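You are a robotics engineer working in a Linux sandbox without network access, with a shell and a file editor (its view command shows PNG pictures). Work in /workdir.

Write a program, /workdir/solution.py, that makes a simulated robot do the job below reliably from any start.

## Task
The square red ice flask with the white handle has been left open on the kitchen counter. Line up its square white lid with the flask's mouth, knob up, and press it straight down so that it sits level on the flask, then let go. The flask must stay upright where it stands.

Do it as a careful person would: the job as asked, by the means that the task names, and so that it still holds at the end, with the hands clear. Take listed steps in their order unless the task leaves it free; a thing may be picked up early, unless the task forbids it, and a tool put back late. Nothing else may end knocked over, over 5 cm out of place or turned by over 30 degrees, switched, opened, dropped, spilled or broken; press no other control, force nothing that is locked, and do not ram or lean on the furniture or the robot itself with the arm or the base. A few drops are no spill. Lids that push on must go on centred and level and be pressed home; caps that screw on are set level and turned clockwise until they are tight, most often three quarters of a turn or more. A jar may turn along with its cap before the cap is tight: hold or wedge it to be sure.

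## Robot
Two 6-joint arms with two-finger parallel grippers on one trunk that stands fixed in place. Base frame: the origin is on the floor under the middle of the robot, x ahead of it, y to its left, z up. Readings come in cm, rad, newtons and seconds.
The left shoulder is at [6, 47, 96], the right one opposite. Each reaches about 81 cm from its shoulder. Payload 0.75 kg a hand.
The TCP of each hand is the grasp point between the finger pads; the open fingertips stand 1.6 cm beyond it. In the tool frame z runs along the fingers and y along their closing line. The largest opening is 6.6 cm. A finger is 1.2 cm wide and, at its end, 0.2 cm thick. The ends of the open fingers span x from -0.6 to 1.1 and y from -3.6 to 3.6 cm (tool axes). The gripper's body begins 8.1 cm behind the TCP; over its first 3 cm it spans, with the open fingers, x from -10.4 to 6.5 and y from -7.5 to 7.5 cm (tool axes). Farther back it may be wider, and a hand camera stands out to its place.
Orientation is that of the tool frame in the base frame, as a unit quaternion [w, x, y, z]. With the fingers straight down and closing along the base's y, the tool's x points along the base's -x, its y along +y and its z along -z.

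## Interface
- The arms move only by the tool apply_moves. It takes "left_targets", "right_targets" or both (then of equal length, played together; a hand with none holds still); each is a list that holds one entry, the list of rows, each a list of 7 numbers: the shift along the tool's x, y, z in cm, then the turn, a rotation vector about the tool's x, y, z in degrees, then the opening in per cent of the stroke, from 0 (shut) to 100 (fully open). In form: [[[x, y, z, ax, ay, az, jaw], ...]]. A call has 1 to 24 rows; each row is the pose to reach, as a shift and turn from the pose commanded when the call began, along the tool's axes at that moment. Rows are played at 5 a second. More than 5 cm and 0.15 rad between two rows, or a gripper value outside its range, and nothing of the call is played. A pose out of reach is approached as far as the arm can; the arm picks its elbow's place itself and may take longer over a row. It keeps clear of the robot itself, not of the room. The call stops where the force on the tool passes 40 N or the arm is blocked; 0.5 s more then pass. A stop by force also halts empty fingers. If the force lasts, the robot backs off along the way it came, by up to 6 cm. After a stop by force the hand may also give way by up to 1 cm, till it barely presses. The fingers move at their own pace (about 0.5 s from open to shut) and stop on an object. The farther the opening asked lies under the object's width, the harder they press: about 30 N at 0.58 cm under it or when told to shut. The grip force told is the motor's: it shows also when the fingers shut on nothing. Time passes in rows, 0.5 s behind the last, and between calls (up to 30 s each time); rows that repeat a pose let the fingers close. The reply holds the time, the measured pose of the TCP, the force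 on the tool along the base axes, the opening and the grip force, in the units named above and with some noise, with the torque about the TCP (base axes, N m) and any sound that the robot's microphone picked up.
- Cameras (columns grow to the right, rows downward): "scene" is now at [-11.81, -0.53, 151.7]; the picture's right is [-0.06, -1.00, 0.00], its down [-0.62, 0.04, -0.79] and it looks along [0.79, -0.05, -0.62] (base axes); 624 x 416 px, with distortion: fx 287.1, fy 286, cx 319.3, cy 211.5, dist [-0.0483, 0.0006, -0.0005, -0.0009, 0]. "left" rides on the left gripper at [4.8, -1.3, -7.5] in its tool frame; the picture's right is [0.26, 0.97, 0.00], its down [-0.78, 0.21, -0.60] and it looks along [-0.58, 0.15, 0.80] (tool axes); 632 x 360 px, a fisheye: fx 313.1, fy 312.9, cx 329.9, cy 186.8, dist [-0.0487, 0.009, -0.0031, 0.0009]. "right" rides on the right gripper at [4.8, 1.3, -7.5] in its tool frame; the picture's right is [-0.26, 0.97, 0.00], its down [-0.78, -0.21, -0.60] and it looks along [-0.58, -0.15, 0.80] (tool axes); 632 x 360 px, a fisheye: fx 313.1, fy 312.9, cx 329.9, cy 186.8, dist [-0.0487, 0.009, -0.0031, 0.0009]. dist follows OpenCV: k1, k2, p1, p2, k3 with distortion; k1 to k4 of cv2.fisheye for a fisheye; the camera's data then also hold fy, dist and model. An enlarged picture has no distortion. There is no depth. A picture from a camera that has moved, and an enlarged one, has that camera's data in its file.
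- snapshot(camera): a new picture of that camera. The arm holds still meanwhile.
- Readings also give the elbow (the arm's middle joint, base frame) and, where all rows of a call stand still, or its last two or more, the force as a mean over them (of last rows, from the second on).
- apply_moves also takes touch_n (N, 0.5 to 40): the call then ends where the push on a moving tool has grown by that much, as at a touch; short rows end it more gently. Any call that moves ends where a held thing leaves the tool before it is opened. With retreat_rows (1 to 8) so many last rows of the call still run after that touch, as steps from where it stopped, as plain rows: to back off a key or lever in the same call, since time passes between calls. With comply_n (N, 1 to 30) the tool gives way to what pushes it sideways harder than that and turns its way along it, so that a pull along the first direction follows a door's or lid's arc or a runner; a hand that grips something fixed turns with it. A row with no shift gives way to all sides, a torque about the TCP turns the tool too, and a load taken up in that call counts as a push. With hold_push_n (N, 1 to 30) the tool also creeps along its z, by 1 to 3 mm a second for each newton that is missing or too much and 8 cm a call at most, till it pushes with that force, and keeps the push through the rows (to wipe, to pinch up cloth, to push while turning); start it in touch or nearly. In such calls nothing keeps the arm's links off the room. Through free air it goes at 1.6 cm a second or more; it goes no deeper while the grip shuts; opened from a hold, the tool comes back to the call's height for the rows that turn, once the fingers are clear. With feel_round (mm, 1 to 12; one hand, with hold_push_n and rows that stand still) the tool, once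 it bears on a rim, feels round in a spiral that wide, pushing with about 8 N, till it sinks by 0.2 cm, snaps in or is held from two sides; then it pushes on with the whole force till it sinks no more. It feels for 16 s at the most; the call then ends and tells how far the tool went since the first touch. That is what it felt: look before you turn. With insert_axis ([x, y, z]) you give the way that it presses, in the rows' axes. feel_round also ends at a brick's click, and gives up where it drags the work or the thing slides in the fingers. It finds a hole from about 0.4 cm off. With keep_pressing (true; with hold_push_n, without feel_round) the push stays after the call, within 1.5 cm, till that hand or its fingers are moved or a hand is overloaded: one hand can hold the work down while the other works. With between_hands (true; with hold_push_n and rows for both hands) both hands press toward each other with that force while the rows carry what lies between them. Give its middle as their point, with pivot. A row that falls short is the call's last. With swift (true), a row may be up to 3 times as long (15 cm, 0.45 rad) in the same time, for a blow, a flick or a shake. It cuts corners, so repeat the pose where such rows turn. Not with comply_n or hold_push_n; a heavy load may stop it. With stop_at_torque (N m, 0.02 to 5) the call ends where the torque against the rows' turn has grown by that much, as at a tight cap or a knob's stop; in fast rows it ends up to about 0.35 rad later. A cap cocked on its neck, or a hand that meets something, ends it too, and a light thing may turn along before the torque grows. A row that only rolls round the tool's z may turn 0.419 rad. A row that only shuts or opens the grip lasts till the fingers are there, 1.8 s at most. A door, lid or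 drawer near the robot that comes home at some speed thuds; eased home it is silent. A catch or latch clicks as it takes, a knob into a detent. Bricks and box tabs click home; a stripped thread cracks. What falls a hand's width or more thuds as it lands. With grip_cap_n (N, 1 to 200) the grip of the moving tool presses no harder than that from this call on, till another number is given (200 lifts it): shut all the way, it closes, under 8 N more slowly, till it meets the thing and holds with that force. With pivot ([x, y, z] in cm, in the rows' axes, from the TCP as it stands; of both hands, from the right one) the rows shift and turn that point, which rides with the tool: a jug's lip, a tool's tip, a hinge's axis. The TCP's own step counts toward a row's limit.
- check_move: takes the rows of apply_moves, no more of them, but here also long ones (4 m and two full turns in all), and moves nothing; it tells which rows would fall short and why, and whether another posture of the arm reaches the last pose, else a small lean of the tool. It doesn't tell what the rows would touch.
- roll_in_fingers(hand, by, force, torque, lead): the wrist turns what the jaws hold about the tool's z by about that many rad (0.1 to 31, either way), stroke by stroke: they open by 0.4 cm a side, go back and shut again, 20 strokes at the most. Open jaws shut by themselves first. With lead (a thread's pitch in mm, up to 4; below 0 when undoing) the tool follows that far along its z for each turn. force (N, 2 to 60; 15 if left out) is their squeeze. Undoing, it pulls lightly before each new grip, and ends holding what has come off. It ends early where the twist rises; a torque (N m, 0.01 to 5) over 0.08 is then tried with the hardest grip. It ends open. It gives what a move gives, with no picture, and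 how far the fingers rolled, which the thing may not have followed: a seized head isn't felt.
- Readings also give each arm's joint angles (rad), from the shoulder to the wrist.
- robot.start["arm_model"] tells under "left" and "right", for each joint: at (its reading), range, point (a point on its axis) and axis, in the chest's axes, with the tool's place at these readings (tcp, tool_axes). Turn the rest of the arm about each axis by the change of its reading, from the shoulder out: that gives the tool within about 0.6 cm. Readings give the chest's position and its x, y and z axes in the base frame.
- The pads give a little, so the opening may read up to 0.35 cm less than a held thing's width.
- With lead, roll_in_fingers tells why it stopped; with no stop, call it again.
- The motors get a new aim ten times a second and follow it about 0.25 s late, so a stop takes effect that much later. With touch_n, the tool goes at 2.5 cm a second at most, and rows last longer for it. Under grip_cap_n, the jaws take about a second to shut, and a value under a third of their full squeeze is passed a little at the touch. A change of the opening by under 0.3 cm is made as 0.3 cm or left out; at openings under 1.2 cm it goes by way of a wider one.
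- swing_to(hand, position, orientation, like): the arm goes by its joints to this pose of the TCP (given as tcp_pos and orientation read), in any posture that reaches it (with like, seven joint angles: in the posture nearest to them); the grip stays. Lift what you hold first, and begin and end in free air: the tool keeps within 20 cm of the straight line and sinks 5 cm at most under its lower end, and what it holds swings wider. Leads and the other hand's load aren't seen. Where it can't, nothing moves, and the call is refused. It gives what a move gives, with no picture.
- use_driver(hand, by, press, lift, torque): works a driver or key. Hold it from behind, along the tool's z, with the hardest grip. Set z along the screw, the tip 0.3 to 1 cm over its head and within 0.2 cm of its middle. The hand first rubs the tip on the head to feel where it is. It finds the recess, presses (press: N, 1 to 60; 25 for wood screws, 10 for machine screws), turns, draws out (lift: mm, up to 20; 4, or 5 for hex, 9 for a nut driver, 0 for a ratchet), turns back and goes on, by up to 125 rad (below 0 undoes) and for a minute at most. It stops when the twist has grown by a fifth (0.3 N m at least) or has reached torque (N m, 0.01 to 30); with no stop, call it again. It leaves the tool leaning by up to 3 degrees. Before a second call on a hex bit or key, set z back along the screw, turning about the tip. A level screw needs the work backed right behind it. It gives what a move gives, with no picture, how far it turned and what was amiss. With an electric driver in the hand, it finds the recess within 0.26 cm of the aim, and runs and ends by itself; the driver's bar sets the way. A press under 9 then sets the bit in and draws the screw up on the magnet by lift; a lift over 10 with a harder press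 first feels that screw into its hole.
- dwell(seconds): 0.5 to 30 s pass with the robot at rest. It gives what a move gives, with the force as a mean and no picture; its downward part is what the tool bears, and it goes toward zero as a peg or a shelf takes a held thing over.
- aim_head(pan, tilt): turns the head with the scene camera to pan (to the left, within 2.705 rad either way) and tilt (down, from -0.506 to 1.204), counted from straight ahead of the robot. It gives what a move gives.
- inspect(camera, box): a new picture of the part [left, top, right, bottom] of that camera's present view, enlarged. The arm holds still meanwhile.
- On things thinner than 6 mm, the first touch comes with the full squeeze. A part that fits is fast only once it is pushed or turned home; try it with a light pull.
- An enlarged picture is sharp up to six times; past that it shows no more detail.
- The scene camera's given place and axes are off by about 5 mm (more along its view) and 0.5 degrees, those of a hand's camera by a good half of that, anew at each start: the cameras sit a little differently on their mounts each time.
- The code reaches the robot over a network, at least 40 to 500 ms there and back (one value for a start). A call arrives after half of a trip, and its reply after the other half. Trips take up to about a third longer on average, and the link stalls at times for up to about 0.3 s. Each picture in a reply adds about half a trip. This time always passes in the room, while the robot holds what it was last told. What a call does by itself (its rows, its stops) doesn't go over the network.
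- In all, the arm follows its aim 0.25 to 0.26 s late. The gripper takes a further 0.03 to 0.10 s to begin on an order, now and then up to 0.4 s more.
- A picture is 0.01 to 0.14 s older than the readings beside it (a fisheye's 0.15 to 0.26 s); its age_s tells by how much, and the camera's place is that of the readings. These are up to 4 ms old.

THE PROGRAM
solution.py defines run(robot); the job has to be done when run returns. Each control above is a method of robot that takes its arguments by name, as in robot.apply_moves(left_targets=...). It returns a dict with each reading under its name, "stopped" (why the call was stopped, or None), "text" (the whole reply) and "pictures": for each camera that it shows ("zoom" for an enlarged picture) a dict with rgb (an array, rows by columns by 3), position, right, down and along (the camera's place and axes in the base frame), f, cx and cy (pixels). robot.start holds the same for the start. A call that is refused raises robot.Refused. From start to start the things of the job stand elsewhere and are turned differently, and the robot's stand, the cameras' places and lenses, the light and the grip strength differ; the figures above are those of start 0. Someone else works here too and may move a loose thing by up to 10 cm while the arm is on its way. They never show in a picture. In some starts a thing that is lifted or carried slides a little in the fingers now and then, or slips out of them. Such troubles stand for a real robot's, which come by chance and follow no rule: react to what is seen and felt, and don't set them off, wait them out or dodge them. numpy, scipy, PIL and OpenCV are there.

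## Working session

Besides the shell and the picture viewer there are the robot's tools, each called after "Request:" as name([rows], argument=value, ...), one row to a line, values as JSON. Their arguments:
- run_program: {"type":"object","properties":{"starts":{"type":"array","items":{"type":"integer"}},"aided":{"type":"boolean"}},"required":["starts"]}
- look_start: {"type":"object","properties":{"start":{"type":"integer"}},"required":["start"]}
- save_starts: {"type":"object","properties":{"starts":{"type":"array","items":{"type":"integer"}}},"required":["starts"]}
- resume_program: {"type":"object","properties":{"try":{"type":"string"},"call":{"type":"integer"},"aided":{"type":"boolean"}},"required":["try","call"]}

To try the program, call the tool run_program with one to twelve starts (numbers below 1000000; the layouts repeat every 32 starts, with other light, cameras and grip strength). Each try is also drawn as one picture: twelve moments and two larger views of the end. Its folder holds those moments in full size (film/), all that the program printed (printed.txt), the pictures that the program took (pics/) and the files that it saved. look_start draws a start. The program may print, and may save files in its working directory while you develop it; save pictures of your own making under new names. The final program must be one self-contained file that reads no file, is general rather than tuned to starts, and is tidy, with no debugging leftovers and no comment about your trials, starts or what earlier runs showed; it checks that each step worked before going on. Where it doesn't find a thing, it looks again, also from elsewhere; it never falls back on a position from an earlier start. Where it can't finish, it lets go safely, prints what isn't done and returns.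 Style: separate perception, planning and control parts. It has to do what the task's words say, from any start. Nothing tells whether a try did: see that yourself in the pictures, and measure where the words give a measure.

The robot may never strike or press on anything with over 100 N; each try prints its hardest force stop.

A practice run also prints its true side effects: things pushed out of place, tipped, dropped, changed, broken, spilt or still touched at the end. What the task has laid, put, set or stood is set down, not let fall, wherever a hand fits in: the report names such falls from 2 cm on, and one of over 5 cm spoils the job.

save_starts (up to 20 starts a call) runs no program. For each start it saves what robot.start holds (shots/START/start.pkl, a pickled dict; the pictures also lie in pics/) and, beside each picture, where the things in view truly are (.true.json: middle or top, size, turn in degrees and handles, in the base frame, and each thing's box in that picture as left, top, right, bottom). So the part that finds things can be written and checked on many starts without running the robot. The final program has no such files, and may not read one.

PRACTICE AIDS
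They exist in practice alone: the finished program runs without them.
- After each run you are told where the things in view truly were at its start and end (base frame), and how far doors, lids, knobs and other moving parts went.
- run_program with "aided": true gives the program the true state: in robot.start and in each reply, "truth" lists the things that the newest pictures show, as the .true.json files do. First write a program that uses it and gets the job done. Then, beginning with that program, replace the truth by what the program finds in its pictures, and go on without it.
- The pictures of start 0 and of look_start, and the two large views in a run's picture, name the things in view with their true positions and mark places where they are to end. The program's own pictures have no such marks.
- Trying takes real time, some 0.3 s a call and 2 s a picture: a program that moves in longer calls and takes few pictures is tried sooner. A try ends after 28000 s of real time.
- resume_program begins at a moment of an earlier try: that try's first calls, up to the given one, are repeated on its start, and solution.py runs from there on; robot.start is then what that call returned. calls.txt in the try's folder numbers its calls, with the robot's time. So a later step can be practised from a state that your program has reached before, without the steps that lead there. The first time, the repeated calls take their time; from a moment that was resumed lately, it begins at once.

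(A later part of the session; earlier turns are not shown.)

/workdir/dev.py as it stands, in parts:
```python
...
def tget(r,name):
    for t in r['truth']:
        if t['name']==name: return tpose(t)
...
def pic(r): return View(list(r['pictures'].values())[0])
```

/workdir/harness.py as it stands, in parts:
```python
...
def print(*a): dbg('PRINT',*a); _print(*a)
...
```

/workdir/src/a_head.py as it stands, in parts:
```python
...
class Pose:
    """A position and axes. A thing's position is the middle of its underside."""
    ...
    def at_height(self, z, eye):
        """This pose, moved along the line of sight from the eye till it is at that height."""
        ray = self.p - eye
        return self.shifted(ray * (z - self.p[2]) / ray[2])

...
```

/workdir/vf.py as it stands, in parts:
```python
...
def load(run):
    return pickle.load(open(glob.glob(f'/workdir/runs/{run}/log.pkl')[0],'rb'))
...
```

```bash
cd /workdir && cat src/f_job.py harness.py rep.py tl.sh
```

```text
# ======================================================================================
# Control: the cameras
# ======================================================================================

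class Eyes:
    """Takes pictures and finds the things in them."""

    def __init__(self, robot):
        self.robot = robot
        self.wide = {}
        self.first_flask = None     # keeps a flask's height and tilt as the head camera sees them

    def turn_head(self, pan, tilt):
        self.robot.aim_head(pan=pan, tilt=tilt)

    def picture(self, camera="scene"):
        self.wide[camera] = View(self.robot.snapshot(camera=camera)["pictures"][camera])
        return self.wide[camera]

    def close_up(self, centre, half, camera="scene"):
        """An enlarged picture of what lies within `half` of the centre. The camera hasn't moved since its last picture."""
        wide = self.wide[camera]
        size = np.array([wide.width, wide.height])
        span = np.minimum(wide.focal[0] * half / np.linalg.norm(centre - wide.position) * size / wide.height, size / 2)
        middle = np.clip(wide.project(centre), span, size - span)
        box = np.round(np.r_[middle - span, middle + span]).astype(int).tolist()
        return View(self.robot.inspect(camera=camera, box=box)["pictures"]["zoom"])

    def sight_flask(self, priors, spread, lid, arm_parts=()):
        """Fit the flask in a close-up, leaving out what the lid and an arm hide."""
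        view = self.close_up(priors[0].p + 9.0 * UP, 14.0)
        return fit_flask(view, priors, spread, cover(view, LID_SHAPE, lid, 5) | arm_mask(view, arm_parts))

    def find_flask(self, edge, lid):
        """The flask's pose, sought in the head camera's last picture, or None."""
        for place in guess_flasks(self.wide["scene"], edge):
            known = self.first_flask
            prior = Pose(np.r_[place[:2], known.p[2]], known.R) if known else Pose.upright(place, 0.0)
            fit = self.sight_flask(any_way_round(prior), SLIDING if known else STANDING, lid)
            if fit.support > SURE:
                self.first_flask = known or fit.pose
                return fit.pose
        return None

    def find_lid(self, edge, camera="scene"):
        """The lid's pose, sought in this camera's last picture, or None."""
        best, support = None, LIKELY
        for place in guess_lids(self.wide[camera], edge):
            view = self.close_up(place + 2.0 * UP, 10.0, camera)
            fit = fit_lid(view, any_way_round(Pose.upright(place, 0.0)), LYING)
            if fit.support > support:
                best, support = fit.pose, fit.support
            if support > SURE:
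                break
        return best

    def rested(self, lid, height):
        """A lid's pose from the head camera, made exact if the lid is seen about at this height."""
        return lid.at_height(height, self.wide["scene"].position) if abs(lid.p[2] - height) < 0.6 else lid


# ======================================================================================
# Control: the job
# ======================================================================================

HEAD_AIMS = [(0.0, 0.70), (0.4, 0.8), (-0.4, 0.8)]
ROUNDS = 10
PRESS_FORCE = 30.0      # as read, which takes in some 6 N of the joints' friction

# Tolerances: sideways, turn, tilt.
ROUGHLY = (0.8, np.radians(6), np.radians(4))
LINED_UP = (0.18, np.radians(1.5), np.radians(2.5))
SEATED = (0.35, np.radians(3), np.radians(2.5))


class Unfinished(Exception):
    """The job can't be done."""


class Job:
    def __init__(self, robot):
        self.arms = {hand: Arm(robot, hand) for hand in ("left", "right")}
        self.eyes = Eyes(robot)
        self.world = None
        self.in_hand = None     # the held lid's pose in the tool's axes

    def close_flask(self):
        for arm in self.arms.values():
            arm.swing_to_rest()
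        self.survey()
        for _ in range(ROUNDS):
            carry = plan_carry({hand: arm.model for hand, arm in self.arms.items()}, self.world)
            if carry is None:
                raise Unfinished("neither arm can bring the lid to the flask")
            pressed = self.attempt(self.arms[carry.hand], carry)
            self.survey()
            if pressed and self.is_seated(self.world.lid):
                return
        raise Unfinished("the lid doesn't sit squarely on the flask")

    def is_seated(self, lid):
        return is_within(lid, self.world.seat, SEATED) and abs(lid.p[2] - self.world.seat.p[2]) < 0.1

    def attempt(self, arm, carry):
        """Do one carry and end with the hand empty and at rest. True if the lid has been pressed onto the flask."""
        try:
            self.take(arm, carry)
            self.fly(arm, carry, self.world.lid.p, LIFT)
            lid = self.set_down(arm, carry.goal, LINED_UP if carry.closes else ROUGHLY)
            return carry.closes and self.is_seated(lid) and self.press(arm)
        except Setback as setback:
            print(f"Starting afresh: {setback}.")
            if arm.holds_knob():
                self.park(arm, carry.pitch)
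            return False
        finally:
            self.withdraw(arm)

    # ---------------------------------------------------------------------------- looking

    def survey(self):
        """Find the counter's edge, the lid and the flask, with both hands out of the way."""
        for find_lid in (self.eyes.find_lid, self.look_out):
            for aim in HEAD_AIMS:
                self.eyes.turn_head(*aim)
                wide = self.eyes.picture()
                edge = self.world.edge if self.world else find_counter_edge(wide)
                lid = edge and find_lid(edge)
                flask = lid and self.eyes.find_flask(edge, lid)
                if flask:
                    self.world = World(edge, flask, self.eyes.rested(lid, flask.p[2] + FLASK_HEIGHT))
                    return
        raise Unfinished("the flask, or its lid with the knob up, is nowhere to be seen")

    def look_out(self, edge):
        """Seek the lid with the hands' cameras, from either side. Its pose, or None."""
        for arm in self.arms.values():
            arm.move(arm.lookout_pose(edge))
            self.eyes.picture(arm.hand)
            lid = self.eyes.find_lid(edge, arm.hand)
            lid = lid and arm.tool @ arm.reading.inverse() @ lid
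            arm.move(arm.rest_pose())
            if lid:
                return lid
        return None

    def sight_lying_lid(self, arm):
        """Learn from the hand's camera where the tool is, relative to the lying lid."""
        lid = self.world.lid
        expected = arm.reading @ arm.tool.inverse() @ lid
        fit = fit_lid(self.eyes.picture(arm.hand), [expected], FROM_THE_HAND, arm.reading.p)
        if fit.support < SURE or fit.pose.distance(expected) > 3.2:
            raise Setback("the lid isn't where it was")
        arm.calibrate(lid @ fit.pose.inverse() @ arm.reading)

    def sight_held_lid(self, arm, height=None):
        """Learn from the head camera where the held lid is. `height` is that of what it should rest on."""
        lid = arm.tool @ self.in_hand
        view = self.eyes.close_up(lid.p, 10.0)
        fit = fit_lid(view, [lid], HELD, arm.tool.p, arm_mask(view, arm.shape))
        if fit.support > LIKELY:
            lid = fit.pose if height is None else self.eyes.rested(fit.pose, height)
            arm.calibrate(self.tool_for(lid))
        return lid

    def check_flask(self, arm):
        """Make sure, as far as the arm and the held lid leave it in sight, that the flask is still in its place."""
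        flask = self.world.flask
        fit = self.eyes.sight_flask([flask], SLIDING, arm.tool @ self.in_hand, arm.shape)
        gone = fit.support < 0.4 and fit.visible > 15.0
        if gone or (fit.support > SURE and not is_within(fit.pose, flask, ROUGHLY)):
            raise Setback("the flask isn't where it was")

    # ---------------------------------------------------------------------------- handling

    def tool_for(self, lid):
        return lid @ self.in_hand.inverse()

    def take(self, arm, carry):
        """Go in to the knob, guided by the hand's camera, and grip it."""
        lid = self.world.lid
        high, far, near, there = (Pose(*tool_at(*s)) for s in way_in(arm.model, lid.p, carry.heading, carry.pitch))
        arm.move(high)
        arm.move(far)
        self.sight_lying_lid(arm)
        for _ in range(3):
            arm.move(near, SLOW)
            self.sight_lying_lid(arm)
            if arm.tool.distance(near) < 0.9 and arm.tool.angle(near) < np.radians(3):
                break
        arm.move(there.shifted(0.4 * UP), SLOW)
        arm.touch_down()
        self.in_hand = arm.tool.inverse() @ lid
        arm.bear(-2.0)
        arm.grip(SHUT)
        if not arm.holds_knob():
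            raise Setback("the fingers have missed the knob")

    def fly(self, arm, carry, start, lift):
        """Carry the lid till it hangs over its goal."""
        way = way_over(arm.model, self.world, start, carry.goal.p, carry.heading, carry.pitch, carry.turn, lift)
        lifted, middle, over, _ = (Pose(*tool_at(*station)) for station in way)
        arm.move(lifted, 1.0)
        if lift:
            self.sight_held_lid(arm)
            self.check_flask(arm)
        arm.move(middle, 1.5)
        arm.move(over, 1.5)

    def set_down(self, arm, goal, tolerance):
        """Line the lid up over its goal and lower it straight down till it rests. Its pose then."""
        for attempt in range(4):
            if attempt:
                arm.move(arm.tool.shifted(1.5 * UP), SLOW)
            self.line_up(arm, goal, tolerance)
            self.check_flask(arm)
            arm.move(self.tool_for(goal.shifted(0.2 * UP)), SLOW)
            arm.touch_down()
            lid = self.sight_held_lid(arm, goal.p[2])
            if is_within(lid, goal, np.array(tolerance) * (1.2 + 0.2 * attempt)) and lid.p[2] < goal.p[2] + 0.1:
                break
        return lid

    def line_up(self, arm, goal, tolerance):
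        """Bring the held lid right over its goal, a finger's width above it."""
        for _ in range(4):
            lid = self.sight_held_lid(arm)
            if is_within(lid, goal, tolerance) and lid.p[2] < goal.p[2] + 2.0:
                return
            arm.settle(self.tool_for(goal.shifted(1.3 * UP)))

    def press(self, arm):
        """Press the resting lid down. True if the force has been reached."""
        force = 0.4 * PRESS_FORCE
        for _ in range(5):
            if not arm.bear(force) or arm.push > PRESS_FORCE - 2.0:
                return True
            force += min(PRESS_FORCE - arm.push, 8.0)
        return False

    def park(self, arm, pitch):
        """Put the held lid down on the counter: right below, or from above the rim well aside of the flask."""
        place, heading, _ = station_of(arm.tool)
        lid = Pose.upright(place, (arm.tool @ self.in_hand).yaw)
        if self.world.is_high(place):
            start = np.r_[place[:2], self.world.seat.p[2] + LIFT]
            world = World(self.world.edge, self.world.flask, Pose(start, lid.R))
            carry = plan_parking(arm.hand, arm.model, world, heading, pitch)
            self.fly(arm, carry, start, 0.0)
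            lid = carry.goal
        arm.move(self.tool_for(Pose(np.r_[lid.p[:2], self.world.flask.p[2] + 0.5], lid.R)), SLOW)
        arm.touch_down()

    def withdraw(self, arm):
        """Let go, back away from the knob and return to rest."""
        if arm.jaw == SHUT:
            arm.let_go()
        place, heading, pitch = station_of(arm.tool)
        for station in way_in(arm.model, place, heading, pitch)[2::-1]:
            arm.move(Pose(*tool_at(*station)))
        arm.move(arm.rest_pose())


def run(robot):
    try:
        Job(robot).close_flask()
        print("The lid is pressed onto the flask.")
    except (Unfinished, Setback, robot.Refused) as trouble:
        print(f"The flask is not closed: {trouble}.")


# ---------------- development harness (not part of the final program) ----------------
import pickle, traceback
np.set_printoptions(precision=2,suppress=True,linewidth=200)
_f=open('dbg.txt','w'); _log=[]; _S={'truth':None,'t':0,'n':0}
def dbg(*a): _f.write(' '.join(str(x) for x in a)+'\n'); _f.flush()
def _tp(name):
    for t in _S['truth'] or []:
        if t['name']==name:
            yaw=np.radians(t['yaw']); c=np.array(t['centre'],float); c[2]=(t['foot_top_z'][0]+t['foot_top_z'][1])/2-(7.5 if name=='ice flask' else 2.25)
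            if name=='ice flask': c+=turn_about(2,yaw)@[0,-0.4,0]
            return c,t['yaw'],t['tilt']
class _Proxy:
    def __init__(s,r): s._r=r; s.start=r.start; s.Refused=r.Refused
    def __getattr__(s,n):
        def call(**kw):
            try: r=getattr(s._r,n)(**kw)
            except s.Refused as e: dbg('REFUSED',n,e); raise
            _S['n']+=1; _S['t']=r.get('t',_S['t'])
            if r.get('pictures'):
                _S['truth']=r.get('truth'); _S['pic']=len(_log)
                if r.get('truth'): dbg('      truth',_tp('ice flask lid'),_tp('ice flask'))
            _log.append((n,kw,r))
            ex=[l for l in r['text'].split('\n') if not l.startswith(('left_','right_','chest','head','t:','taken','stops so')) and 'joints allow' not in l and 'of its own' not in l]
            if r['stopped'] or ex: dbg('  !! call',_S['n'],n,str(r['stopped'])[:330],[e[:200] for e in ex if not e.startswith('stopped')])
            _S['last']=r if 't' in r else _S.get('last')
            return r
        return call
def _wrap(owner,name,post):
    f=getattr(owner,name) if owner else globals()[name]
    def g(*a,**k):
        try: r=f(*a,**k)
        except Exception as e: dbg('  raised in',name,repr(e)); raise
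        post(r,*a,**k); return r
    if owner: setattr(owner,name,g)
    else: globals()[name]=g
def _ps(p): return '%s yaw %.1f tilt %.1f'%(p.p,np.degrees(p.yaw),np.degrees(p.tilt))
def _arm(a): return '#%d t%.0f %s p%s wr %.1f F%s gap %.2f'%(_S['n'],_S['t'],a.hand[0],a.tool.p,np.linalg.norm(a.model.wrist(a.reading.p,a.reading.R)),_S['last'][a.hand+'_wrist_force'],a.gap)
_fits=[]
def _fit(kind):
    def post(r,view,priors,spread,*a,**k):
        dbg('    fit',kind,'pic',_S['pic'],'sup %.2f vis %.0f'%(r.support,r.visible),_ps(r.pose),'d',r.pose.p-priors[0].p)
        hid=k.get('hidden',a[-1] if a and getattr(a[-1],'ndim',0)==2 else None)
        _fits.append(dict(kind=kind,pic=_S['pic'],support=r.support,pose=(r.pose.p,r.pose.R),prior=(priors[0].p,priors[0].R),spread=spread,hidden=None if hid is None else np.packbits(hid)))
    return post
_wrap(None,'fit_lid',_fit('lid')); _wrap(None,'fit_flask',_fit('flask'))
_wrap(Arm,'move',lambda r,a,t,*x,**k: dbg('  move',_arm(a),'miss',a.tool.p-t.p,np.degrees(to_rotvec(a.tool.R@t.R.T)).round(1)))
_wrap(Arm,'bear',lambda r,a,f: dbg('  bear',f,_arm(a),r))
_wrap(Arm,'grip',lambda r,a,j: dbg('  grip',j,_arm(a)))
_wrap(Arm,'calibrate',lambda r,a,t: dbg('    calib',a.offset,np.degrees(to_rotvec(a.twist)).round(1)))
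_wrap(Job,'survey',lambda r,j: dbg('SURVEY edge %.1f'%j.world.edge,'flask',_ps(j.world.flask),'lid',_ps(j.world.lid),'misfit',np.array(misfit(j.world.lid,j.world.seat))*[1,57.3,57.3]))
for _n in ('plan_carry','plan_parking'): _wrap(None,_n,lambda c,*a,**k: dbg('PLAN',c and '%s head %.0f pitch %.0f turn %.0f goal %s closes %s cost %.1f'%(c.hand,np.degrees(c.heading),np.degrees(c.pitch),np.degrees(c.turn),_ps(c.goal),c.closes,c.cost)))
def _peek(r,a,*x,**k):
    if _S['truth'] and PEEK and 103<a.tool.p[2]<106.5: a.robot.snapshot(camera='scene')
def _hand(r,a,j):
    if _S['truth'] and PEEK and j==SHUT: a.robot.snapshot(camera=a.hand); dbg('   handpic',_S['pic'])
PEEK=False
_wrap(Arm,'bear',_peek); _wrap(Arm,'grip',_peek); _wrap(Arm,'grip',_hand)
_print=print
def print(*a): dbg('PRINT',*a); _print(*a)
_run=run
def run(robot):
    try: _run(_Proxy(robot))
    except Exception: dbg(traceback.format_exc()); raise
    finally: dbg('END t',_S['t'],'calls',_S['n']); pickle.dump((_log,_fits),open('log.pkl','wb'))
import sys,re,glob,pickle,numpy as np
np.set_printoptions(precision=2,suppress=True,linewidth=200)
for d in sorted(sum((glob.glob(f'/workdir/runs/{a}*') for a in sys.argv[1:]),[])):
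    L=open(d+'/dbg.txt').read().split('\n'); log,fits=pickle.load(open(d+'/log.pkl','rb'))
    tr=[r['truth'] for n,k,r in log if r.get('truth') and len([t for t in r['truth'] if t['name'].startswith('ice')])==2]
    s=''
    if tr:
        g=lambda T,n:[t for t in T if t['name']==n][0]
        l,f=g(tr[-1],'ice flask lid'),g(tr[-1],'ice flask'); y=np.radians(f['yaw']); c=np.array(f['centre'][:2])+0.4*np.array([np.sin(y),-np.cos(y)])
        s='true %.2f %.0f t%.0f flaskmove %.1f'%(np.linalg.norm(np.array(l['centre'][:2])-c),(l['yaw']-f['yaw']+45)%90-45,l['tilt'],np.linalg.norm(np.array(g(tr[0],'ice flask')['centre'])-f['centre']))
    sp=lambda k,spread:[x['support'] for x in fits if x['kind']==k and tuple(x['spread'])[:3]==spread[0] and tuple(x['spread'])[3]==spread[1]]
    mn=lambda a:'%.2f'%min(a) if a else '-'
    plans=[' '.join(np.array(l.split())[[1,3,5]])+('C' if 'True' in l else 'R' if float(re.findall(r'[-\d.]+',l.split('goal')[1])[2])>95 else 'c') for l in L if l.startswith('PLAN') and 'None' not in l]
    press=[re.search(r'F\[(.*?)\]',l).group(1).split(',')[2].strip()+('!' if 'False' in l else '') for l in L if re.match(r'  bear [23]\d\.',l)]
    print(d.split('/')[-1],s,'seen',[l.split('misfit')[1] for l in L if l.startswith('SURVEY')][-1:],'| sup hand',mn(sp('lid',((1,1,1),.07))),'held',mn(sp('lid',((1,1,.6),.06))),'lying',mn(sp('lid',((2,2,1),.03))),'flask',mn(sp('flask',((2,2,.03),.002))),'|',plans,'press',press,'stops',sum('!! call' in l for l in L),[l[22:50] for l in L if l.startswith('PRINT') and 'pressed' not in l],L[-2][4:])
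#!/bin/bash
# tl.sh RUN FROM TO : compact timeline
sed -E 's/ +/ /g; s/\[ /[/g; s/array\(//g; s/the force on the tool passed.*/40N/' runs/$1/dbg.txt | awk '/^ truth/{t=$0; sub(/\) \(.*/,"",t); sub(/ truth \(/,"",t); next} /^ calib/{next} /^ fit lid/{print $0, "T", t; next} {print}' | cut -c1-170 | sed -n "$2,$3p"
```

```bash
cd /workdir && wc -l runs/015_start6/dbg.txt && ./tl.sh 015_start6 1 130 | grep -v '^ move' | cut -c1-165
```

```text
737 runs/015_start6/dbg.txt
 fit lid pic 4 sup 0.98 vis 53 [55.56 1.28 84.73] yaw -11.5 tilt 0.2 d [1.16 0.28 -0.27] T [55.9, 0.7, 85. ]), 79.0, 0
 fit flask pic 5 sup 0.97 vis 76 [58.57 -21.68 84.61] yaw 42.6 tilt 0.1 d [2.67 -1.38 -0.39]
SURVEY edge 49.4 flask [58.57 -21.68 84.61] yaw 42.6 tilt 0.1 lid [55.56 1.28 84.73] yaw -11.5 tilt 0.2 misfit [23.19 35.98 0.17]
PLAN right head 26 pitch 31 turn -36 goal [58.57 -21.72 99.61] yaw -47.4 tilt 0.0 closes True cost 0.4
 fit lid pic 9 sup 0.31 vis 31 [53.98 -1.34 84.91] yaw -14.9 tilt 6.6 d [-1.57 -2.62 0.18] T [63.8, -3.4, 85. ]), 78.0, 0
PRINT Starting afresh: the lid isn't where it was.
 fit lid pic 16 sup 0.92 vis 53 [63.4 -2.8 84.77] yaw -12.2 tilt 0.2 d [0.5 -0.3 -0.23] T [63.8, -3.4, 85. ]), 78.0, 0
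 fit flask pic 17 sup 0.98 vis 76 [58.58 -21.67 84.61] yaw 42.5 tilt 0.2 d [2.68 -1.38 0. ]
SURVEY edge 49.4 flask [58.58 -21.67 84.61] yaw 42.5 tilt 0.2 lid [63.4 -2.8 84.77] yaw -12.2 tilt 0.2 misfit [19.52 35.29 0.16]
PLAN right head 8 pitch 28 turn -35 goal [58.58 -21.72 99.61] yaw -47.5 tilt 0.0 closes True cost 10.2
 fit lid pic 21 sup 1.00 vis 36 [64.27 -4.32 84.7 ] yaw -12.9 tilt 4.3 d [0.88 -1.52 -0.07] T [63.8, -3.4, 85. ]), 78.0, 0
 fit lid pic 23 sup 0.91 vis 37 [64.56 -3.67 85.01] yaw -13.4 tilt 4.0 d [0.34 0.32 0.37] T [63.8, -3.4, 85. ]), 78.0, 0
 bear 4.0 #26 t62 r p[63.23 -2.88 89.08] wr 58.6 F[-11.8, -13.6, 9.7] gap 6.60 True
 bear -2.0 #27 t65 r p[63.21 -2.83 89.05] wr 58.7 F[-8.9, -9.0, 3.0] gap 6.60 True
 grip 0.0 #28 t67 r p[63.24 -2.86 89.07] wr 58.6 F[-5.0, -6.7, 4.0] gap 2.65
 fit lid pic 29 sup 1.00 vis 16 [63.37 -2.88 86.42] yaw -11.7 tilt 0.8 d [0.18 0.06 0.1 ] T [63.7 , -3.4 , 86.75]), 78.0, 1
 fit flask pic 30 sup 0.98 vis 46 [58.57 -21.68 84.61] yaw 42.7 tilt 0.1 d [-0.01 -0.01 -0. ]
 fit lid pic 33 sup 1.00 vis 5 [58.33 -21.7 102.6 ] yaw -45.0 tilt 0.3 d [-0.28 -0.08 -0.3 ] T [59.1 , -22.3 , 102.55]), 44.0, 2
 fit lid pic 35 sup 1.00 vis 5 [58.43 -21.81 100.79] yaw -47.9 tilt 0.8 d [0.01 0. 0. ] T [59.2, -22.5, 100.7]), 41.0, 2
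 fit flask pic 36 sup 0.97 vis 46 [58.57 -21.67 84.61] yaw 42.5 tilt 0.2 d [-0.01 -0. -0. ]
 bear 4.0 #39 t85 r p[58.53 -21.76 104.48] wr 54.6 F[-7.6, -6.7, 6.2] gap 2.65 True
 fit lid pic 39 sup 1.00 vis 5 [58.68 -21.84 100.13] yaw -48.5 tilt 0.5 d [-0.1 -0.03 -0.05] T [59.4, -22.5, 100. ]), 41.0, 0
 fit lid pic 41 sup 1.00 vis 5 [59.32 -21.91 100.34] yaw -48.9 tilt 0.5 d [-0. 0.04 -0.01] T [59.4, -22.4, 100.9]), 41.0, 1
 fit lid pic 44 sup 1.00 vis 6 [58.47 -21.65 100.62] yaw -47.4 tilt 0.3 d [-0.04 0.06 -0.02] T [58.6, -22.1, 101.1]), 43.0, 1
 fit flask pic 45 sup 0.96 vis 42 [58.58 -21.67 84.61] yaw 42.5 tilt 0.2 d [-0. 0.01 -0. ]
 bear 4.0 #48 t96 r p[58.45 -21.62 103.94] wr 54.0 F[-8.3, -7.2, 2.9] gap 2.65 True
 bear 4.0 #49 t99 r p[58.44 -21.62 103.9 ] wr 54.1 F[-0.4, 0.9, 9.0] gap 2.65 True
 fit lid pic 49 sup 1.00 vis 6 [58.58 -21.72 99.57] yaw -48.0 tilt 0.4 d [-0.03 -0.05 -0.01] T [58.7, -22.2, 100. ]), 42.0, 0
 bear 12.0 #51 t102 r p[58.36 -21.64 103.94] wr 54.0 F[-5.6, -4.7, 15.0] gap 2.65 True
 bear 20.0 #52 t104 r p[58.37 -21.64 103.96] wr 54.0 F[2.0, 2.9, 24.4] gap 2.65 True
 bear 25.6 #53 t106 r p[58.36 -21.62 103.98] wr 53.9 F[2.9, 5.8, 30.4] gap 2.65 True
 bear -4.0 #54 t108 r p[58.37 -21.56 103.9 ] wr 53.8 F[-0.2, 1.1, 2.1] gap 2.65 True
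 grip 100.0 #55 t110 r p[58.43 -21.62 103.93] wr 53.8 F[5.6, 6.9, 4.1] gap 6.55
 fit lid pic 61 sup 0.84 vis 53 [58.89 -21.11 99.66] yaw 42.1 tilt 0.2 d [1.49 0.89 -0.34] T [59.2, -21.6, 100. ]), 43.0, 0
 fit flask pic 62 sup 0.97 vis 49 [58.61 -21.62 84.61] yaw 42.4 tilt 0.1 d [2.71 -1.32 -0. ]
SURVEY edge 49.4 flask [58.61 -21.62 84.61] yaw 42.4 tilt 0.1 lid [58.96 -21.13 99.61] yaw 42.1 tilt 0.2 misfit [0.64 0.32 0.21]
PLAN right head 60 pitch 35 turn 0 goal [58.61 -21.66 99.61] yaw 42.4 tilt 0.0 closes True cost 0.1
 fit lid pic 65 sup 0.90 vis 26 [58.18 -22.04 98.19] yaw 45.0 tilt 4.3 d [-1.91 -0.42 -2.46] T [59.2, -21.6, 100. ]), 43.0, 0
 fit lid pic 67 sup 0.91 vis 38 [58.35 -21.27 98.45] yaw 46.2 tilt 4.1 d [-0.28 0.47 -0.06] T [59.2, -21.6, 100. ]), 43.0, 0
 bear 4.0 #70 t142 r p[58.88 -21.28 104.05] wr 51.2 F[3.9, 2.0, 8.3] gap 6.55 True
 bear -2.0 #71 t144 r p[58.85 -21.27 104.03] wr 51.2 F[-0.2, -0.1, 1.7] gap 6.55 True
 grip 0.0 #72 t146 r p[58.84 -21.28 104.05] wr 51.2 F[-3.3, 1.0, 1.2] gap 2.65
 fit lid pic 73 sup 1.00 vis 39 [58.77 -21.22 101.99] yaw 42.2 tilt 0.4 d [-0.29 0.13 0.33] T [59.3 , -21.8 , 102.25]), 42.0, 1
 fit flask pic 74 sup 0.97 vis 52 [58.6 -21.63 84.61] yaw 42.4 tilt 0.1 d [-0.01 -0. 0. ]
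 fit lid pic 77 sup 0.93 vis 38 [58.57 -21.9 102.07] yaw 41.9 tilt 1.0 d [-0.03 0.01 -0.05] T [59.1 , -22.4 , 102.35]), 42.0, 1
 fit lid pic 80 sup 0.76 vis 40 [58.72 -21.75 100.6 ] yaw 42.2 tilt 0.3 d [0.1 -0.09 -0.09] T [59.2 , -22.3 , 100.85]), 42.0, 0
 fit flask pic 81 sup 0.97 vis 50 [58.6 -21.63 84.61] yaw 42.4 tilt 0.1 d [-0.01 -0. -0. ]
 bear 4.0 #84 t162 r p[58.55 -21.87 104.24] wr 51.0 F[3.0, -1.1, 11.1] gap 2.65 True
 fit lid pic 84 sup 0.77 vis 40 [58.62 -21.72 99.78] yaw 42.2 tilt 0.1 d [-0.02 -0.02 -0.02] T [59.1, -22.3, 100. ]), 42.0, 0
 fit lid pic 86 sup 0.76 vis 40 [58.54 -21.76 100.82] yaw 42.4 tilt 0.4 d [-0.23 0.15 0.3 ] T [59. , -22.3 , 101.05]), 43.0, 0
 fit flask pic 87 sup 0.97 vis 50 [58.6 -21.63 84.61] yaw 42.4 tilt 0.1 d [-0.01 -0. -0. ]
 bear 4.0 #90 t171 r p[58.48 -21.77 104.33] wr 51.0 F[3.8, 1.0, 10.9] gap 2.65 True
 fit lid pic 90 sup 0.78 vis 40 [58.58 -21.65 99.79] yaw 42.6 tilt 0.1 d [0. -0.06 -0.11] T [59.1, -22.2, 100. ]), 43.0, 0
 bear 12.0 #92 t175 r p[58.75 -21.9 104.07] wr 51.0 F[5.6, 1.3, 19.4] gap 2.65 True
 bear 20.0 #93 t177 r p[58.75 -21.89 104.08] wr 50.9 F[-4.0, -1.1, 22.8] gap 2.65 True
 bear 27.2 #94 t179 r p[58.75 -21.9 104.09] wr 50.9 F[6.6, -0.5, 34.3] gap 2.65 True
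 bear -4.0 #95 t182 r p[58.73 -21.85 104.03] wr 50.8 F[4.5, 1.5, 3.5] gap 2.65 True
 grip 100.0 #96 t184 r p[58.71 -21.84 104.06] wr 50.8 F[-7.8, -1.0, -2.8] gap 6.55
 fit lid pic 102 sup 0.82 vis 53 [58.76 -21.7 99.77] yaw 42.7 tilt 0.1 d [1.36 0.3 -0.23] T [59.2, -22.3, 100. ]), 43.0, 0
 fit flask pic 103 sup 0.97 vis 48 [58.61 -21.62 84.61] yaw 42.4 tilt 0.2 d [2.72 -1.32 0. ]
SURVEY edge 49.4 flask [58.61 -21.62 84.61] yaw 42.4 tilt 0.2 lid [58.98 -21.77 99.61] yaw 42.7 tilt 0.1 misfit [0.39 0.3 0.1 ]
PLAN right head 59 pitch 35 turn -0 goal [58.61 -21.66 99.61] yaw 42.4 tilt 0.0 closes True cost 0.1
 fit lid pic 106 sup 0.87 vis 32 [58.2 -22.66 98.17] yaw 45.4 tilt 4.9 d [0.38 -0.73 0.07] T [59.2, -22.3, 100. ]), 43.0, 0
 fit lid pic 108 sup 0.93 vis 38 [58.41 -21.93 98.43] yaw 46.4 tilt 4.1 d [-0.19 0.56 -0.13] T [59.2, -22.3, 100. ]), 43.0, 0
 bear 4.0 #111 t213 r p[58.82 -21.72 104.04] wr 51.0 F[13.2, 2.9, 13.6] gap 6.55 True
 bear -2.0 #112 t216 r p[58.84 -21.71 104.04] wr 50.9 F[-9.1, -1.6, 0.1] gap 6.55 True
 grip 0.0 #113 t218 r p[58.81 -21.65 104.05] wr 50.9 F[-9.3, -1.6, -0.3] gap 2.65
 fit lid pic 114 sup 0.90 vis 38 [58.52 -21.98 101.89] yaw 43.3 tilt 0.8 d [-0.4 0.16 0.29] T [59. , -22.5 , 102.15]), 44.0, 1
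 fit flask pic 115 sup 0.97 vis 52 [58.61 -21.62 84.61] yaw 42.4 tilt 0.1 d [-0.01 -0. -0. ]
 fit lid pic 118 sup 0.89 vis 39 [58.59 -22.07 101.89] yaw 42.6 tilt 0.8 d [-0.07 0.09 -0.06] T [59.1 , -22.6 , 102.15]), 43.0, 1
 fit lid pic 120 sup 0.79 vis 39 [58.54 -21.7 101.01] yaw 41.8 tilt 0.3 d [0.06 -0.1 0.01] T [59.1 , -22.2 , 101.25]), 42.0, 0
 fit flask pic 121 sup 0.97 vis 50 [58.61 -21.62 84.61] yaw 42.4 tilt 0.2 d [-0.01 -0. -0. ]
 bear 4.0 #124 t234 r p[58.52 -21.53 104.31] wr 51.0 F[-3.9, -0.5, 7.6] gap 2.65 True
 fit lid pic 124 sup 0.78 vis 40 [58.73 -21.64 99.79] yaw 42.3 tilt 0.1 d [0.02 -0.1 -0.08] T [59.2, -22.2, 100. ]), 43.0, 0
 fit lid pic 126 sup 0.78 vis 40 [58.71 -21.65 100.82] yaw 42.5 tilt 0.6 d [-0.26 0.16 0.33] T [59.2, -22.2, 101.1]), 43.0, 1
 fit flask pic 127 sup 0.97 vis 50 [58.61 -21.62 84.61] yaw 42.4 tilt 0.1 d [-0.01 -0. -0. ]
 bear 4.0 #130 t243 r p[58.41 -21.67 104.39] wr 50.9 F[-12.9, -3.2, 3.6] gap 2.65 True
 fit lid pic 130 sup 0.77 vis 40 [58.58 -21.77 99.78] yaw 42.4 tilt 0.1 d [0.01 -0.03 -0.17] T [59.1, -22.3, 100. ]), 43.0, 0
 fit lid pic 132 sup 0.76 vis 40 [58.5 -21.85 100.7 ] yaw 42.6 tilt 0.5 d [-0.22 0.13 0.32] T [59. , -22.4, 101. ]), 43.0, 1
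```

```bash
cd /workdir && cat dev.py vf.py replay.py tplan.py; diff <(cat src/*.py harness.py) solution.py; cat shots/6/pics/*scene*.true.json 2>/dev/null | head -70; ls shots/6
```

```text
import glob, pickle, json, sys, time
exec(''.join(open(f).read() for f in sorted(glob.glob('/workdir/src/*.py'))))
from mont import mont, save
np.set_printoptions(precision=2,suppress=True,linewidth=200)
def tpose(t):
    yaw=np.radians(t['yaw']); c=np.array(t['centre'],float); c[2]=t['foot_top_z'][0] if t['tilt']==0 else c[2]-2.25
    if t['name']=='ice flask': c+=turn_about(2,yaw)@[0,-0.4,0]
    return Pose.upright(c,yaw)
def tget(r,name):
    for t in r['truth']:
        if t['name']==name: return tpose(t)
def draw(view,items,k=1):
    im=cv2.resize(view.rgb.astype(np.uint8),None,fx=k,fy=k,interpolation=cv2.INTER_CUBIC)
    for shape,pose,col in items:
        _,px,n=outline(view,shape,pose)
        for p in px: cv2.circle(im,tuple(np.round((p+.5)*k-.5).astype(int).tolist()),1,col,-1)
    return im
def pic(r): return View(list(r['pictures'].values())[0])
# vf.py cols run:pic run:pic ...  -> view/a.png with fits drawn (green: on an edge)
from dev import *
def load(run):
    return pickle.load(open(glob.glob(f'/workdir/runs/{run}/log.pkl')[0],'rb'))
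def drawfit(run,k):
    log,fits=load(run); v=pic(log[k][2]); im=v.rgb.astype(np.uint8).copy(); txt=f'{run}:{k}'
    for f in fits:
        if f['pic']!=k: continue
        sh,tone=(LID_SHAPE,v.whiteness()) if f['kind']=='lid' else (FLASK_SHAPE,v.redness()); txt+=' %.2f'%f['support']
        hid=None if f['hidden'] is None else np.unpackbits(f['hidden'])[:v.height*v.width].reshape(v.height,v.width)
        if hid is not None: cv2.drawContours(im,cv2.findContours(hid,cv2.RETR_LIST,cv2.CHAIN_APPROX_NONE)[0],-1,(0,255,255),1)
        _,px,n=outline(v,sh,Pose(*f['pose']),hid)
        if len(px):
            off,st=find_edges(tone,px,n,3,2)
            for p,o,s in zip(px,off,st): cv2.circle(im,tuple(np.round(p).astype(int).tolist()),1,(0,255,0) if abs(o)<1.2 and s>8 else (255,128,0) if s>8 else (255,0,255),-1)
    cv2.putText(im,txt,(5,im.shape[0]-8),0,0.6,(255,255,0),2); return im
if __name__=='__main__':
    save('view/a.png',mont([drawfit(a.split(':')[0],int(a.split(':')[1])) for a in sys.argv[2:]],int(sys.argv[1])))
# replay.py RUN FROM TO : writes a solution.py that replays logged calls FROM+1..TO with truth peeks
import sys,pickle
log,_=pickle.load(open(f'runs/{sys.argv[1]}/log.pkl','rb')); a,b=map(int,sys.argv[2:4])
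calls=[(k+1,n,kw) for k,(n,kw,r) in enumerate(log) if a<=k<b and n=='apply_moves']
open('solution.py','w').write('''CALLS=%r
def run(robot):
    f=open('dbg.txt','w')
    def peek(tag,r):
        t=robot.snapshot(camera='scene')['truth']; h='%s'
        f.write('%%s %%s %%s %%s\\n'%%(tag,[(x['centre'],x['yaw'],x['tilt']) for x in t if x['name'].startswith('ice')],r and (r[h+'_tcp_pos'],r[h+'_wrist_force']),r and bool(r['stopped']))); f.flush()
        robot.inspect(camera='scene',box=%s)
    peek('start',None)
    for k,n,kw in CALLS: peek(k,getattr(robot,n)(**kw))
'''%(calls,list(calls[0][2])[0].split('_')[0],[kw for n,kw,r in log[:a] if n=='inspect'][-1]['box']))
from dev import *
def info(arms,w,c):
    arm=arms[c.hand]; way=way_in(arm,w.lid.p,c.heading,c.pitch)+way_over(arm,w,w.lid.p,c.goal.p,c.heading,c.pitch,c.turn,LIFT)
    return '%s %s h%.0f(%.0f) p%.0f tip%.0f t%.0f c%.1f wr %s'%(c.hand[0],'CLOSE' if c.closes else ((c.goal.p[:2]-[w.edge,0]).round(1) if c.goal.p[2]<90 else 'RIM%.1f'%c.goal.distance(w.seat)),np.degrees(c.heading),np.degrees(c.heading-heading_to(arm,w.lid.p)),np.degrees(c.pitch),np.degrees(c.pitch-way[5][2]),np.degrees(c.turn),c.cost,np.array([np.linalg.norm(arm.wrist(*tool_at(*p))) for p in way]).round(1))
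def plans(arms,w):
    out=[]
    for k in range(3):
        c=plan_carry(arms,w)
        if c is None: out.append('NONE'); break
        out.append(info(arms,w,c))
        if c.closes: break
        w=World(w.edge,w.flask,c.goal)
    return ' | '.join(out if len(out)==1 else [out[0] if 'RIM' in out[0] else out[0].split(' wr')[0]]+out[1:])
def one(s):
    d=pickle.load(open(f'shots/{s}/start.pkl','rb')); t=json.load(open(f'shots/{s}/pics/000_scene.true.json'))['things']
    arms={h:Kinematics(d,h) for h in ('left','right')}; e=find_counter_edge(View(d['pictures']['scene']))
    w=World(e,tpose(t[1]),tpose(t[0])); t0=time.time(); o=plans(arms,w)
    return '%d e%.1f %.1fs %s'%(s,e,time.time()-t0,o)
if __name__=='__main__':
    from multiprocessing import Pool
    print('\n'.join(Pool(2).map(one,range(32))))
1234a1235,1251
> def peek(job):
>     job.eyes.robot.snapshot(camera='scene'); return _tp('ice flask lid')[0].copy()
> def _run(robot):
>     job=Job(robot); job.close_flask(); out=open('exp.txt','w')
>     for k in range(8):
>         carry=plan_carry({h:a.model for h,a in job.arms.items()},job.world); arm=job.arms[carry.hand]
>         try:
>             job.take(arm,carry)
>             job.fly(arm,carry,job.world.lid.p,LIFT); job.set_down(arm,carry.goal,ROUGHLY)
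>         except Setback as e:
>             job.withdraw(arm); job.survey(); continue
>         ps=[peek(job)]; ok=job.press(arm); push=arm.push; ps.append(peek(job))
>         arm.bear((-4,-10)[k%2]); ps.append(peek(job))
>         if k%4>=2:
>             arm.grip(52.0); ps.append(peek(job)); arm.move(arm.tool.shifted(1.8*UP),SLOW); ps.append(peek(job))
>         arm.grip(OPEN); ps.append(peek(job)); job.withdraw(arm); ps.append(peek(job)); job.survey()
>         out.write('S%d push %.0f '%(k%4,push)+' '.join('%.1f/%.1f'%(np.linalg.norm((b-a)[:2]),(b-a)[2]) for a,b in zip(ps,ps[1:]))+' total %.2f\n'%np.linalg.norm((ps[-1]-ps[0])[:2])); out.flush()
{"time_s": 0.0, "things": [{"name": "ice flask lid", "centre": [55.9, 0.7, 87.2], "size": [14.2, 14.2, 4.5], "yaw": 79.0, "tilt": 0, "foot_top_z": [85.0, 89.5], "box": [214, 159, 263, 196]}, {"name": "ice flask", "centre": [58.6, -21.9, 92.5], "size": [16.0, 14.4, 15.0], "yaw": 43.0, "tilt": 0, "foot_top_z": [85.0, 100.0], "box": [274, 111, 332, 173]}]}pics
start.pkl
```

```bash
cd /workdir && cat > tb.py <<'EOF'
from dev import *
rows=[]
for d in sorted(glob.glob('runs/013_*')+glob.glob('runs/015_*')):
    log,fits=pickle.load(open(d+'/log.pkl','rb'))
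    first=None; fl=None; out={'lying':[],'held':[],'counter':[]}
    for f in fits:
        r=log[f['pic']][2]; 
        if 'zoom' not in r['pictures']: continue
        v=pic(r); P=Pose(*f['pose'])
        if f['kind']=='flask':
            if f['support']>.9 and first is None: first=P; ft=tget(r,'ice flask')
            continue
    for f in fits:
        r=log[f['pic']][2]; 
        if 'zoom' not in r['pictures'] or f['kind']!='lid' or f['visible']<20 or f['support']<.6: continue
        v=pic(r); P=Pose(*f['pose']); lt=tget(r,'ice flask lid')
        if lt is None: continue
        if abs(lt.p[2]-100)<0.02 or abs(lt.p[2]-85)<0.02:
            e=(P.p-first.p)-(lt.p-ft.p)
            S=P.at_height(first.p[2]+lt.p[2]-85,v.position); es=(S.p-first.p)-(lt.p-ft.p)
            out['counter' if lt.p[2]<90 else 'lying' if f['spread'][0]==2 else 'held'].append(np.r_[e,es[:2],f['support']])
    print(d[5:].ljust(12),'flask err',first.p-ft.p,*[k[0]+' %d %s'%(len(a),np.mean(a,0)) for k,a in out.items() if a and k!='counter'])
EOF
python3 tb.py
```

```text
Traceback (most recent call last):
  File "/workdir/tb.py", line 15, in <module>
    if 'zoom' not in r['pictures'] or f['kind']!='lid' or f['visible']<20 or f['support']<.6: continue
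                                                          ~^^^^^^^^^^^
KeyError: 'visible'
```

```bash
cd /workdir && python3 vf.py 2 015_start6:102 015_start6:103 015_start6:84 015_start6:39
```

```text
(no output)
```

View /workdir/view/a.png

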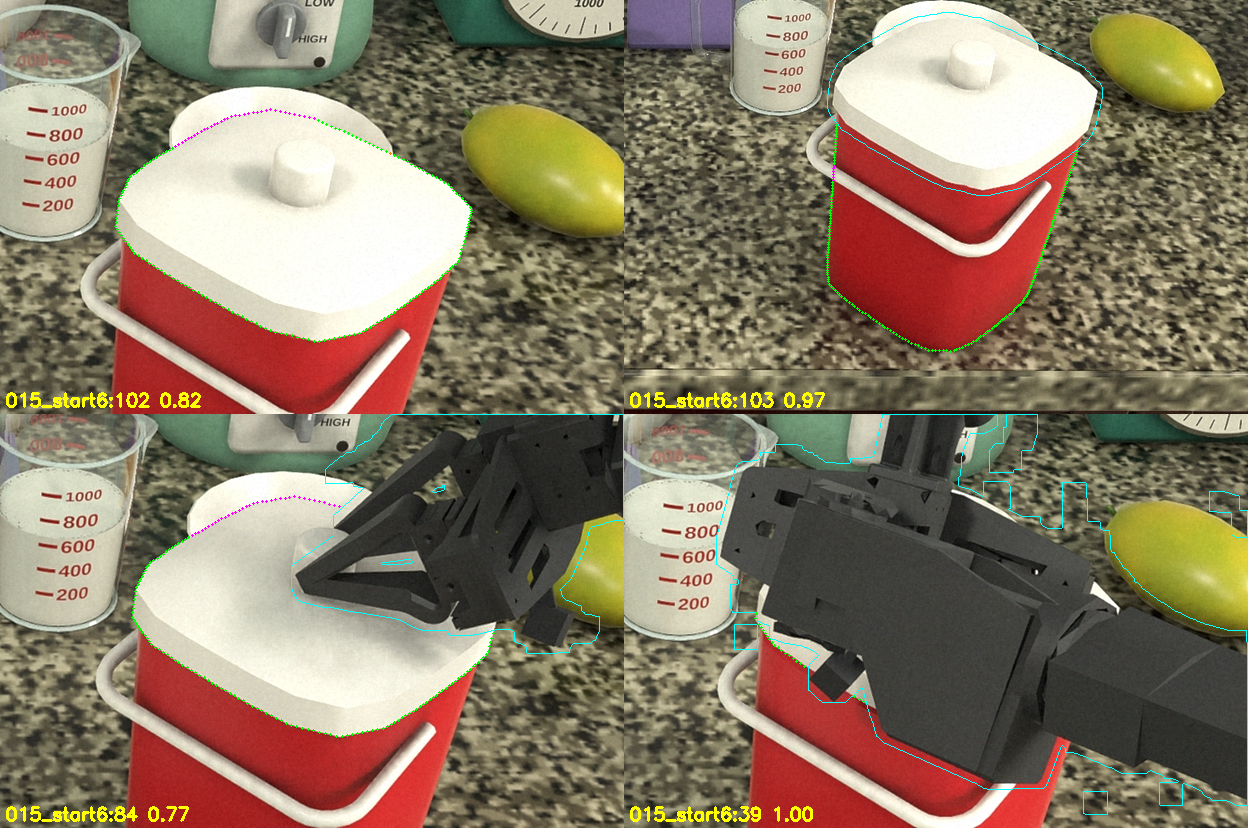

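```bash
cd /workdir && sed -i "s/ or f\['visible'\]<20//" tb.py && python3 tb.py
```

```text
013_start0   flask err [0.57 0.06 0.07] l 2 [-0.23  0.03  0.11 -0.06 -0.    0.79] h 4 [-0.16  0.04  0.09 -0.02  0.01  0.68]
013_start12  flask err [-0.55  0.89  0.16] l 1 [-0.09 -0.06  0.09  0.04 -0.06  0.89] h 1 [ 0.01 -0.11  0.06  0.09 -0.11  0.8 ]
013_start14  flask err [-0.63  0.24  0.42] l 2 [-0.06 -0.13  0.14  0.12 -0.15  0.96] h 2 [-0.03 -0.12  0.13  0.13 -0.13  0.99]
013_start17  flask err [ 0.45 -0.46 -0.12] l 2 [-0.08  0.08  0.11  0.08  0.08  0.99] h 2 [-0.02  0.1   0.08  0.1   0.1   0.99]
013_start2   flask err [-0.04 -0.07  0.28] l 1 [-0.05  0.02  0.06  0.03  0.    0.78] h 1 [-0.08  0.01  0.07  0.02 -0.01  0.66]
013_start20  flask err [ 1.67  0.39 -1.06] l 1 [-0.16  0.02  0.11  0.01 -0.03  0.91] h 2 [-0.13  0.    0.13  0.06 -0.05  0.99]
013_start22  flask err [-0.12  0.17  0.62] l 1 [-0.1   0.07  0.09  0.04  0.05  0.98] h 1 [-0.06  0.06  0.01 -0.04  0.05  0.9 ]
013_start3   flask err [-0.35  0.9  -0.42] l 3 [-0.16 -0.09  0.14  0.04 -0.1   0.89] h 5 [-0.16 -0.06  0.13  0.02 -0.06  0.85]
013_start31  flask err [1.68 0.26 0.17] l 2 [-0.12 -0.03  0.06 -0.04 -0.04  0.83] h 3 [-0.08 -0.01  0.06  0.01 -0.02  0.97]
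013_start8   flask err [-0.02 -0.16  0.15] l 2 [-0.02  0.12  0.06  0.06  0.12  0.99] h 2 [ 0.05  0.08 -0.    0.04  0.09  0.99]
015_start0   flask err [0.57 0.06 0.07] l 9 [-0.14  0.01  0.08 -0.02 -0.01  0.74] h 9 [-0.1   0.04  0.06 -0.01  0.02  0.69]
015_start14  flask err [-0.63  0.25  0.42] l 10 [-0.03 -0.12  0.12  0.13 -0.14  0.95] h 9 [-0.03 -0.12  0.12  0.13 -0.14  0.94]
015_start20  flask err [ 1.67  0.39 -1.06] l 9 [-0.12  0.    0.13  0.07 -0.05  0.92] h 10 [-0.07 -0.03  0.08  0.06 -0.06  1.  ]
015_start6   flask err [-0.3   0.51 -0.39] l 9 [-0.13  0.03  0.17  0.1  -0.05  0.8 ] h 23 [-0.21  0.03  0.24  0.12 -0.07  0.78]
```

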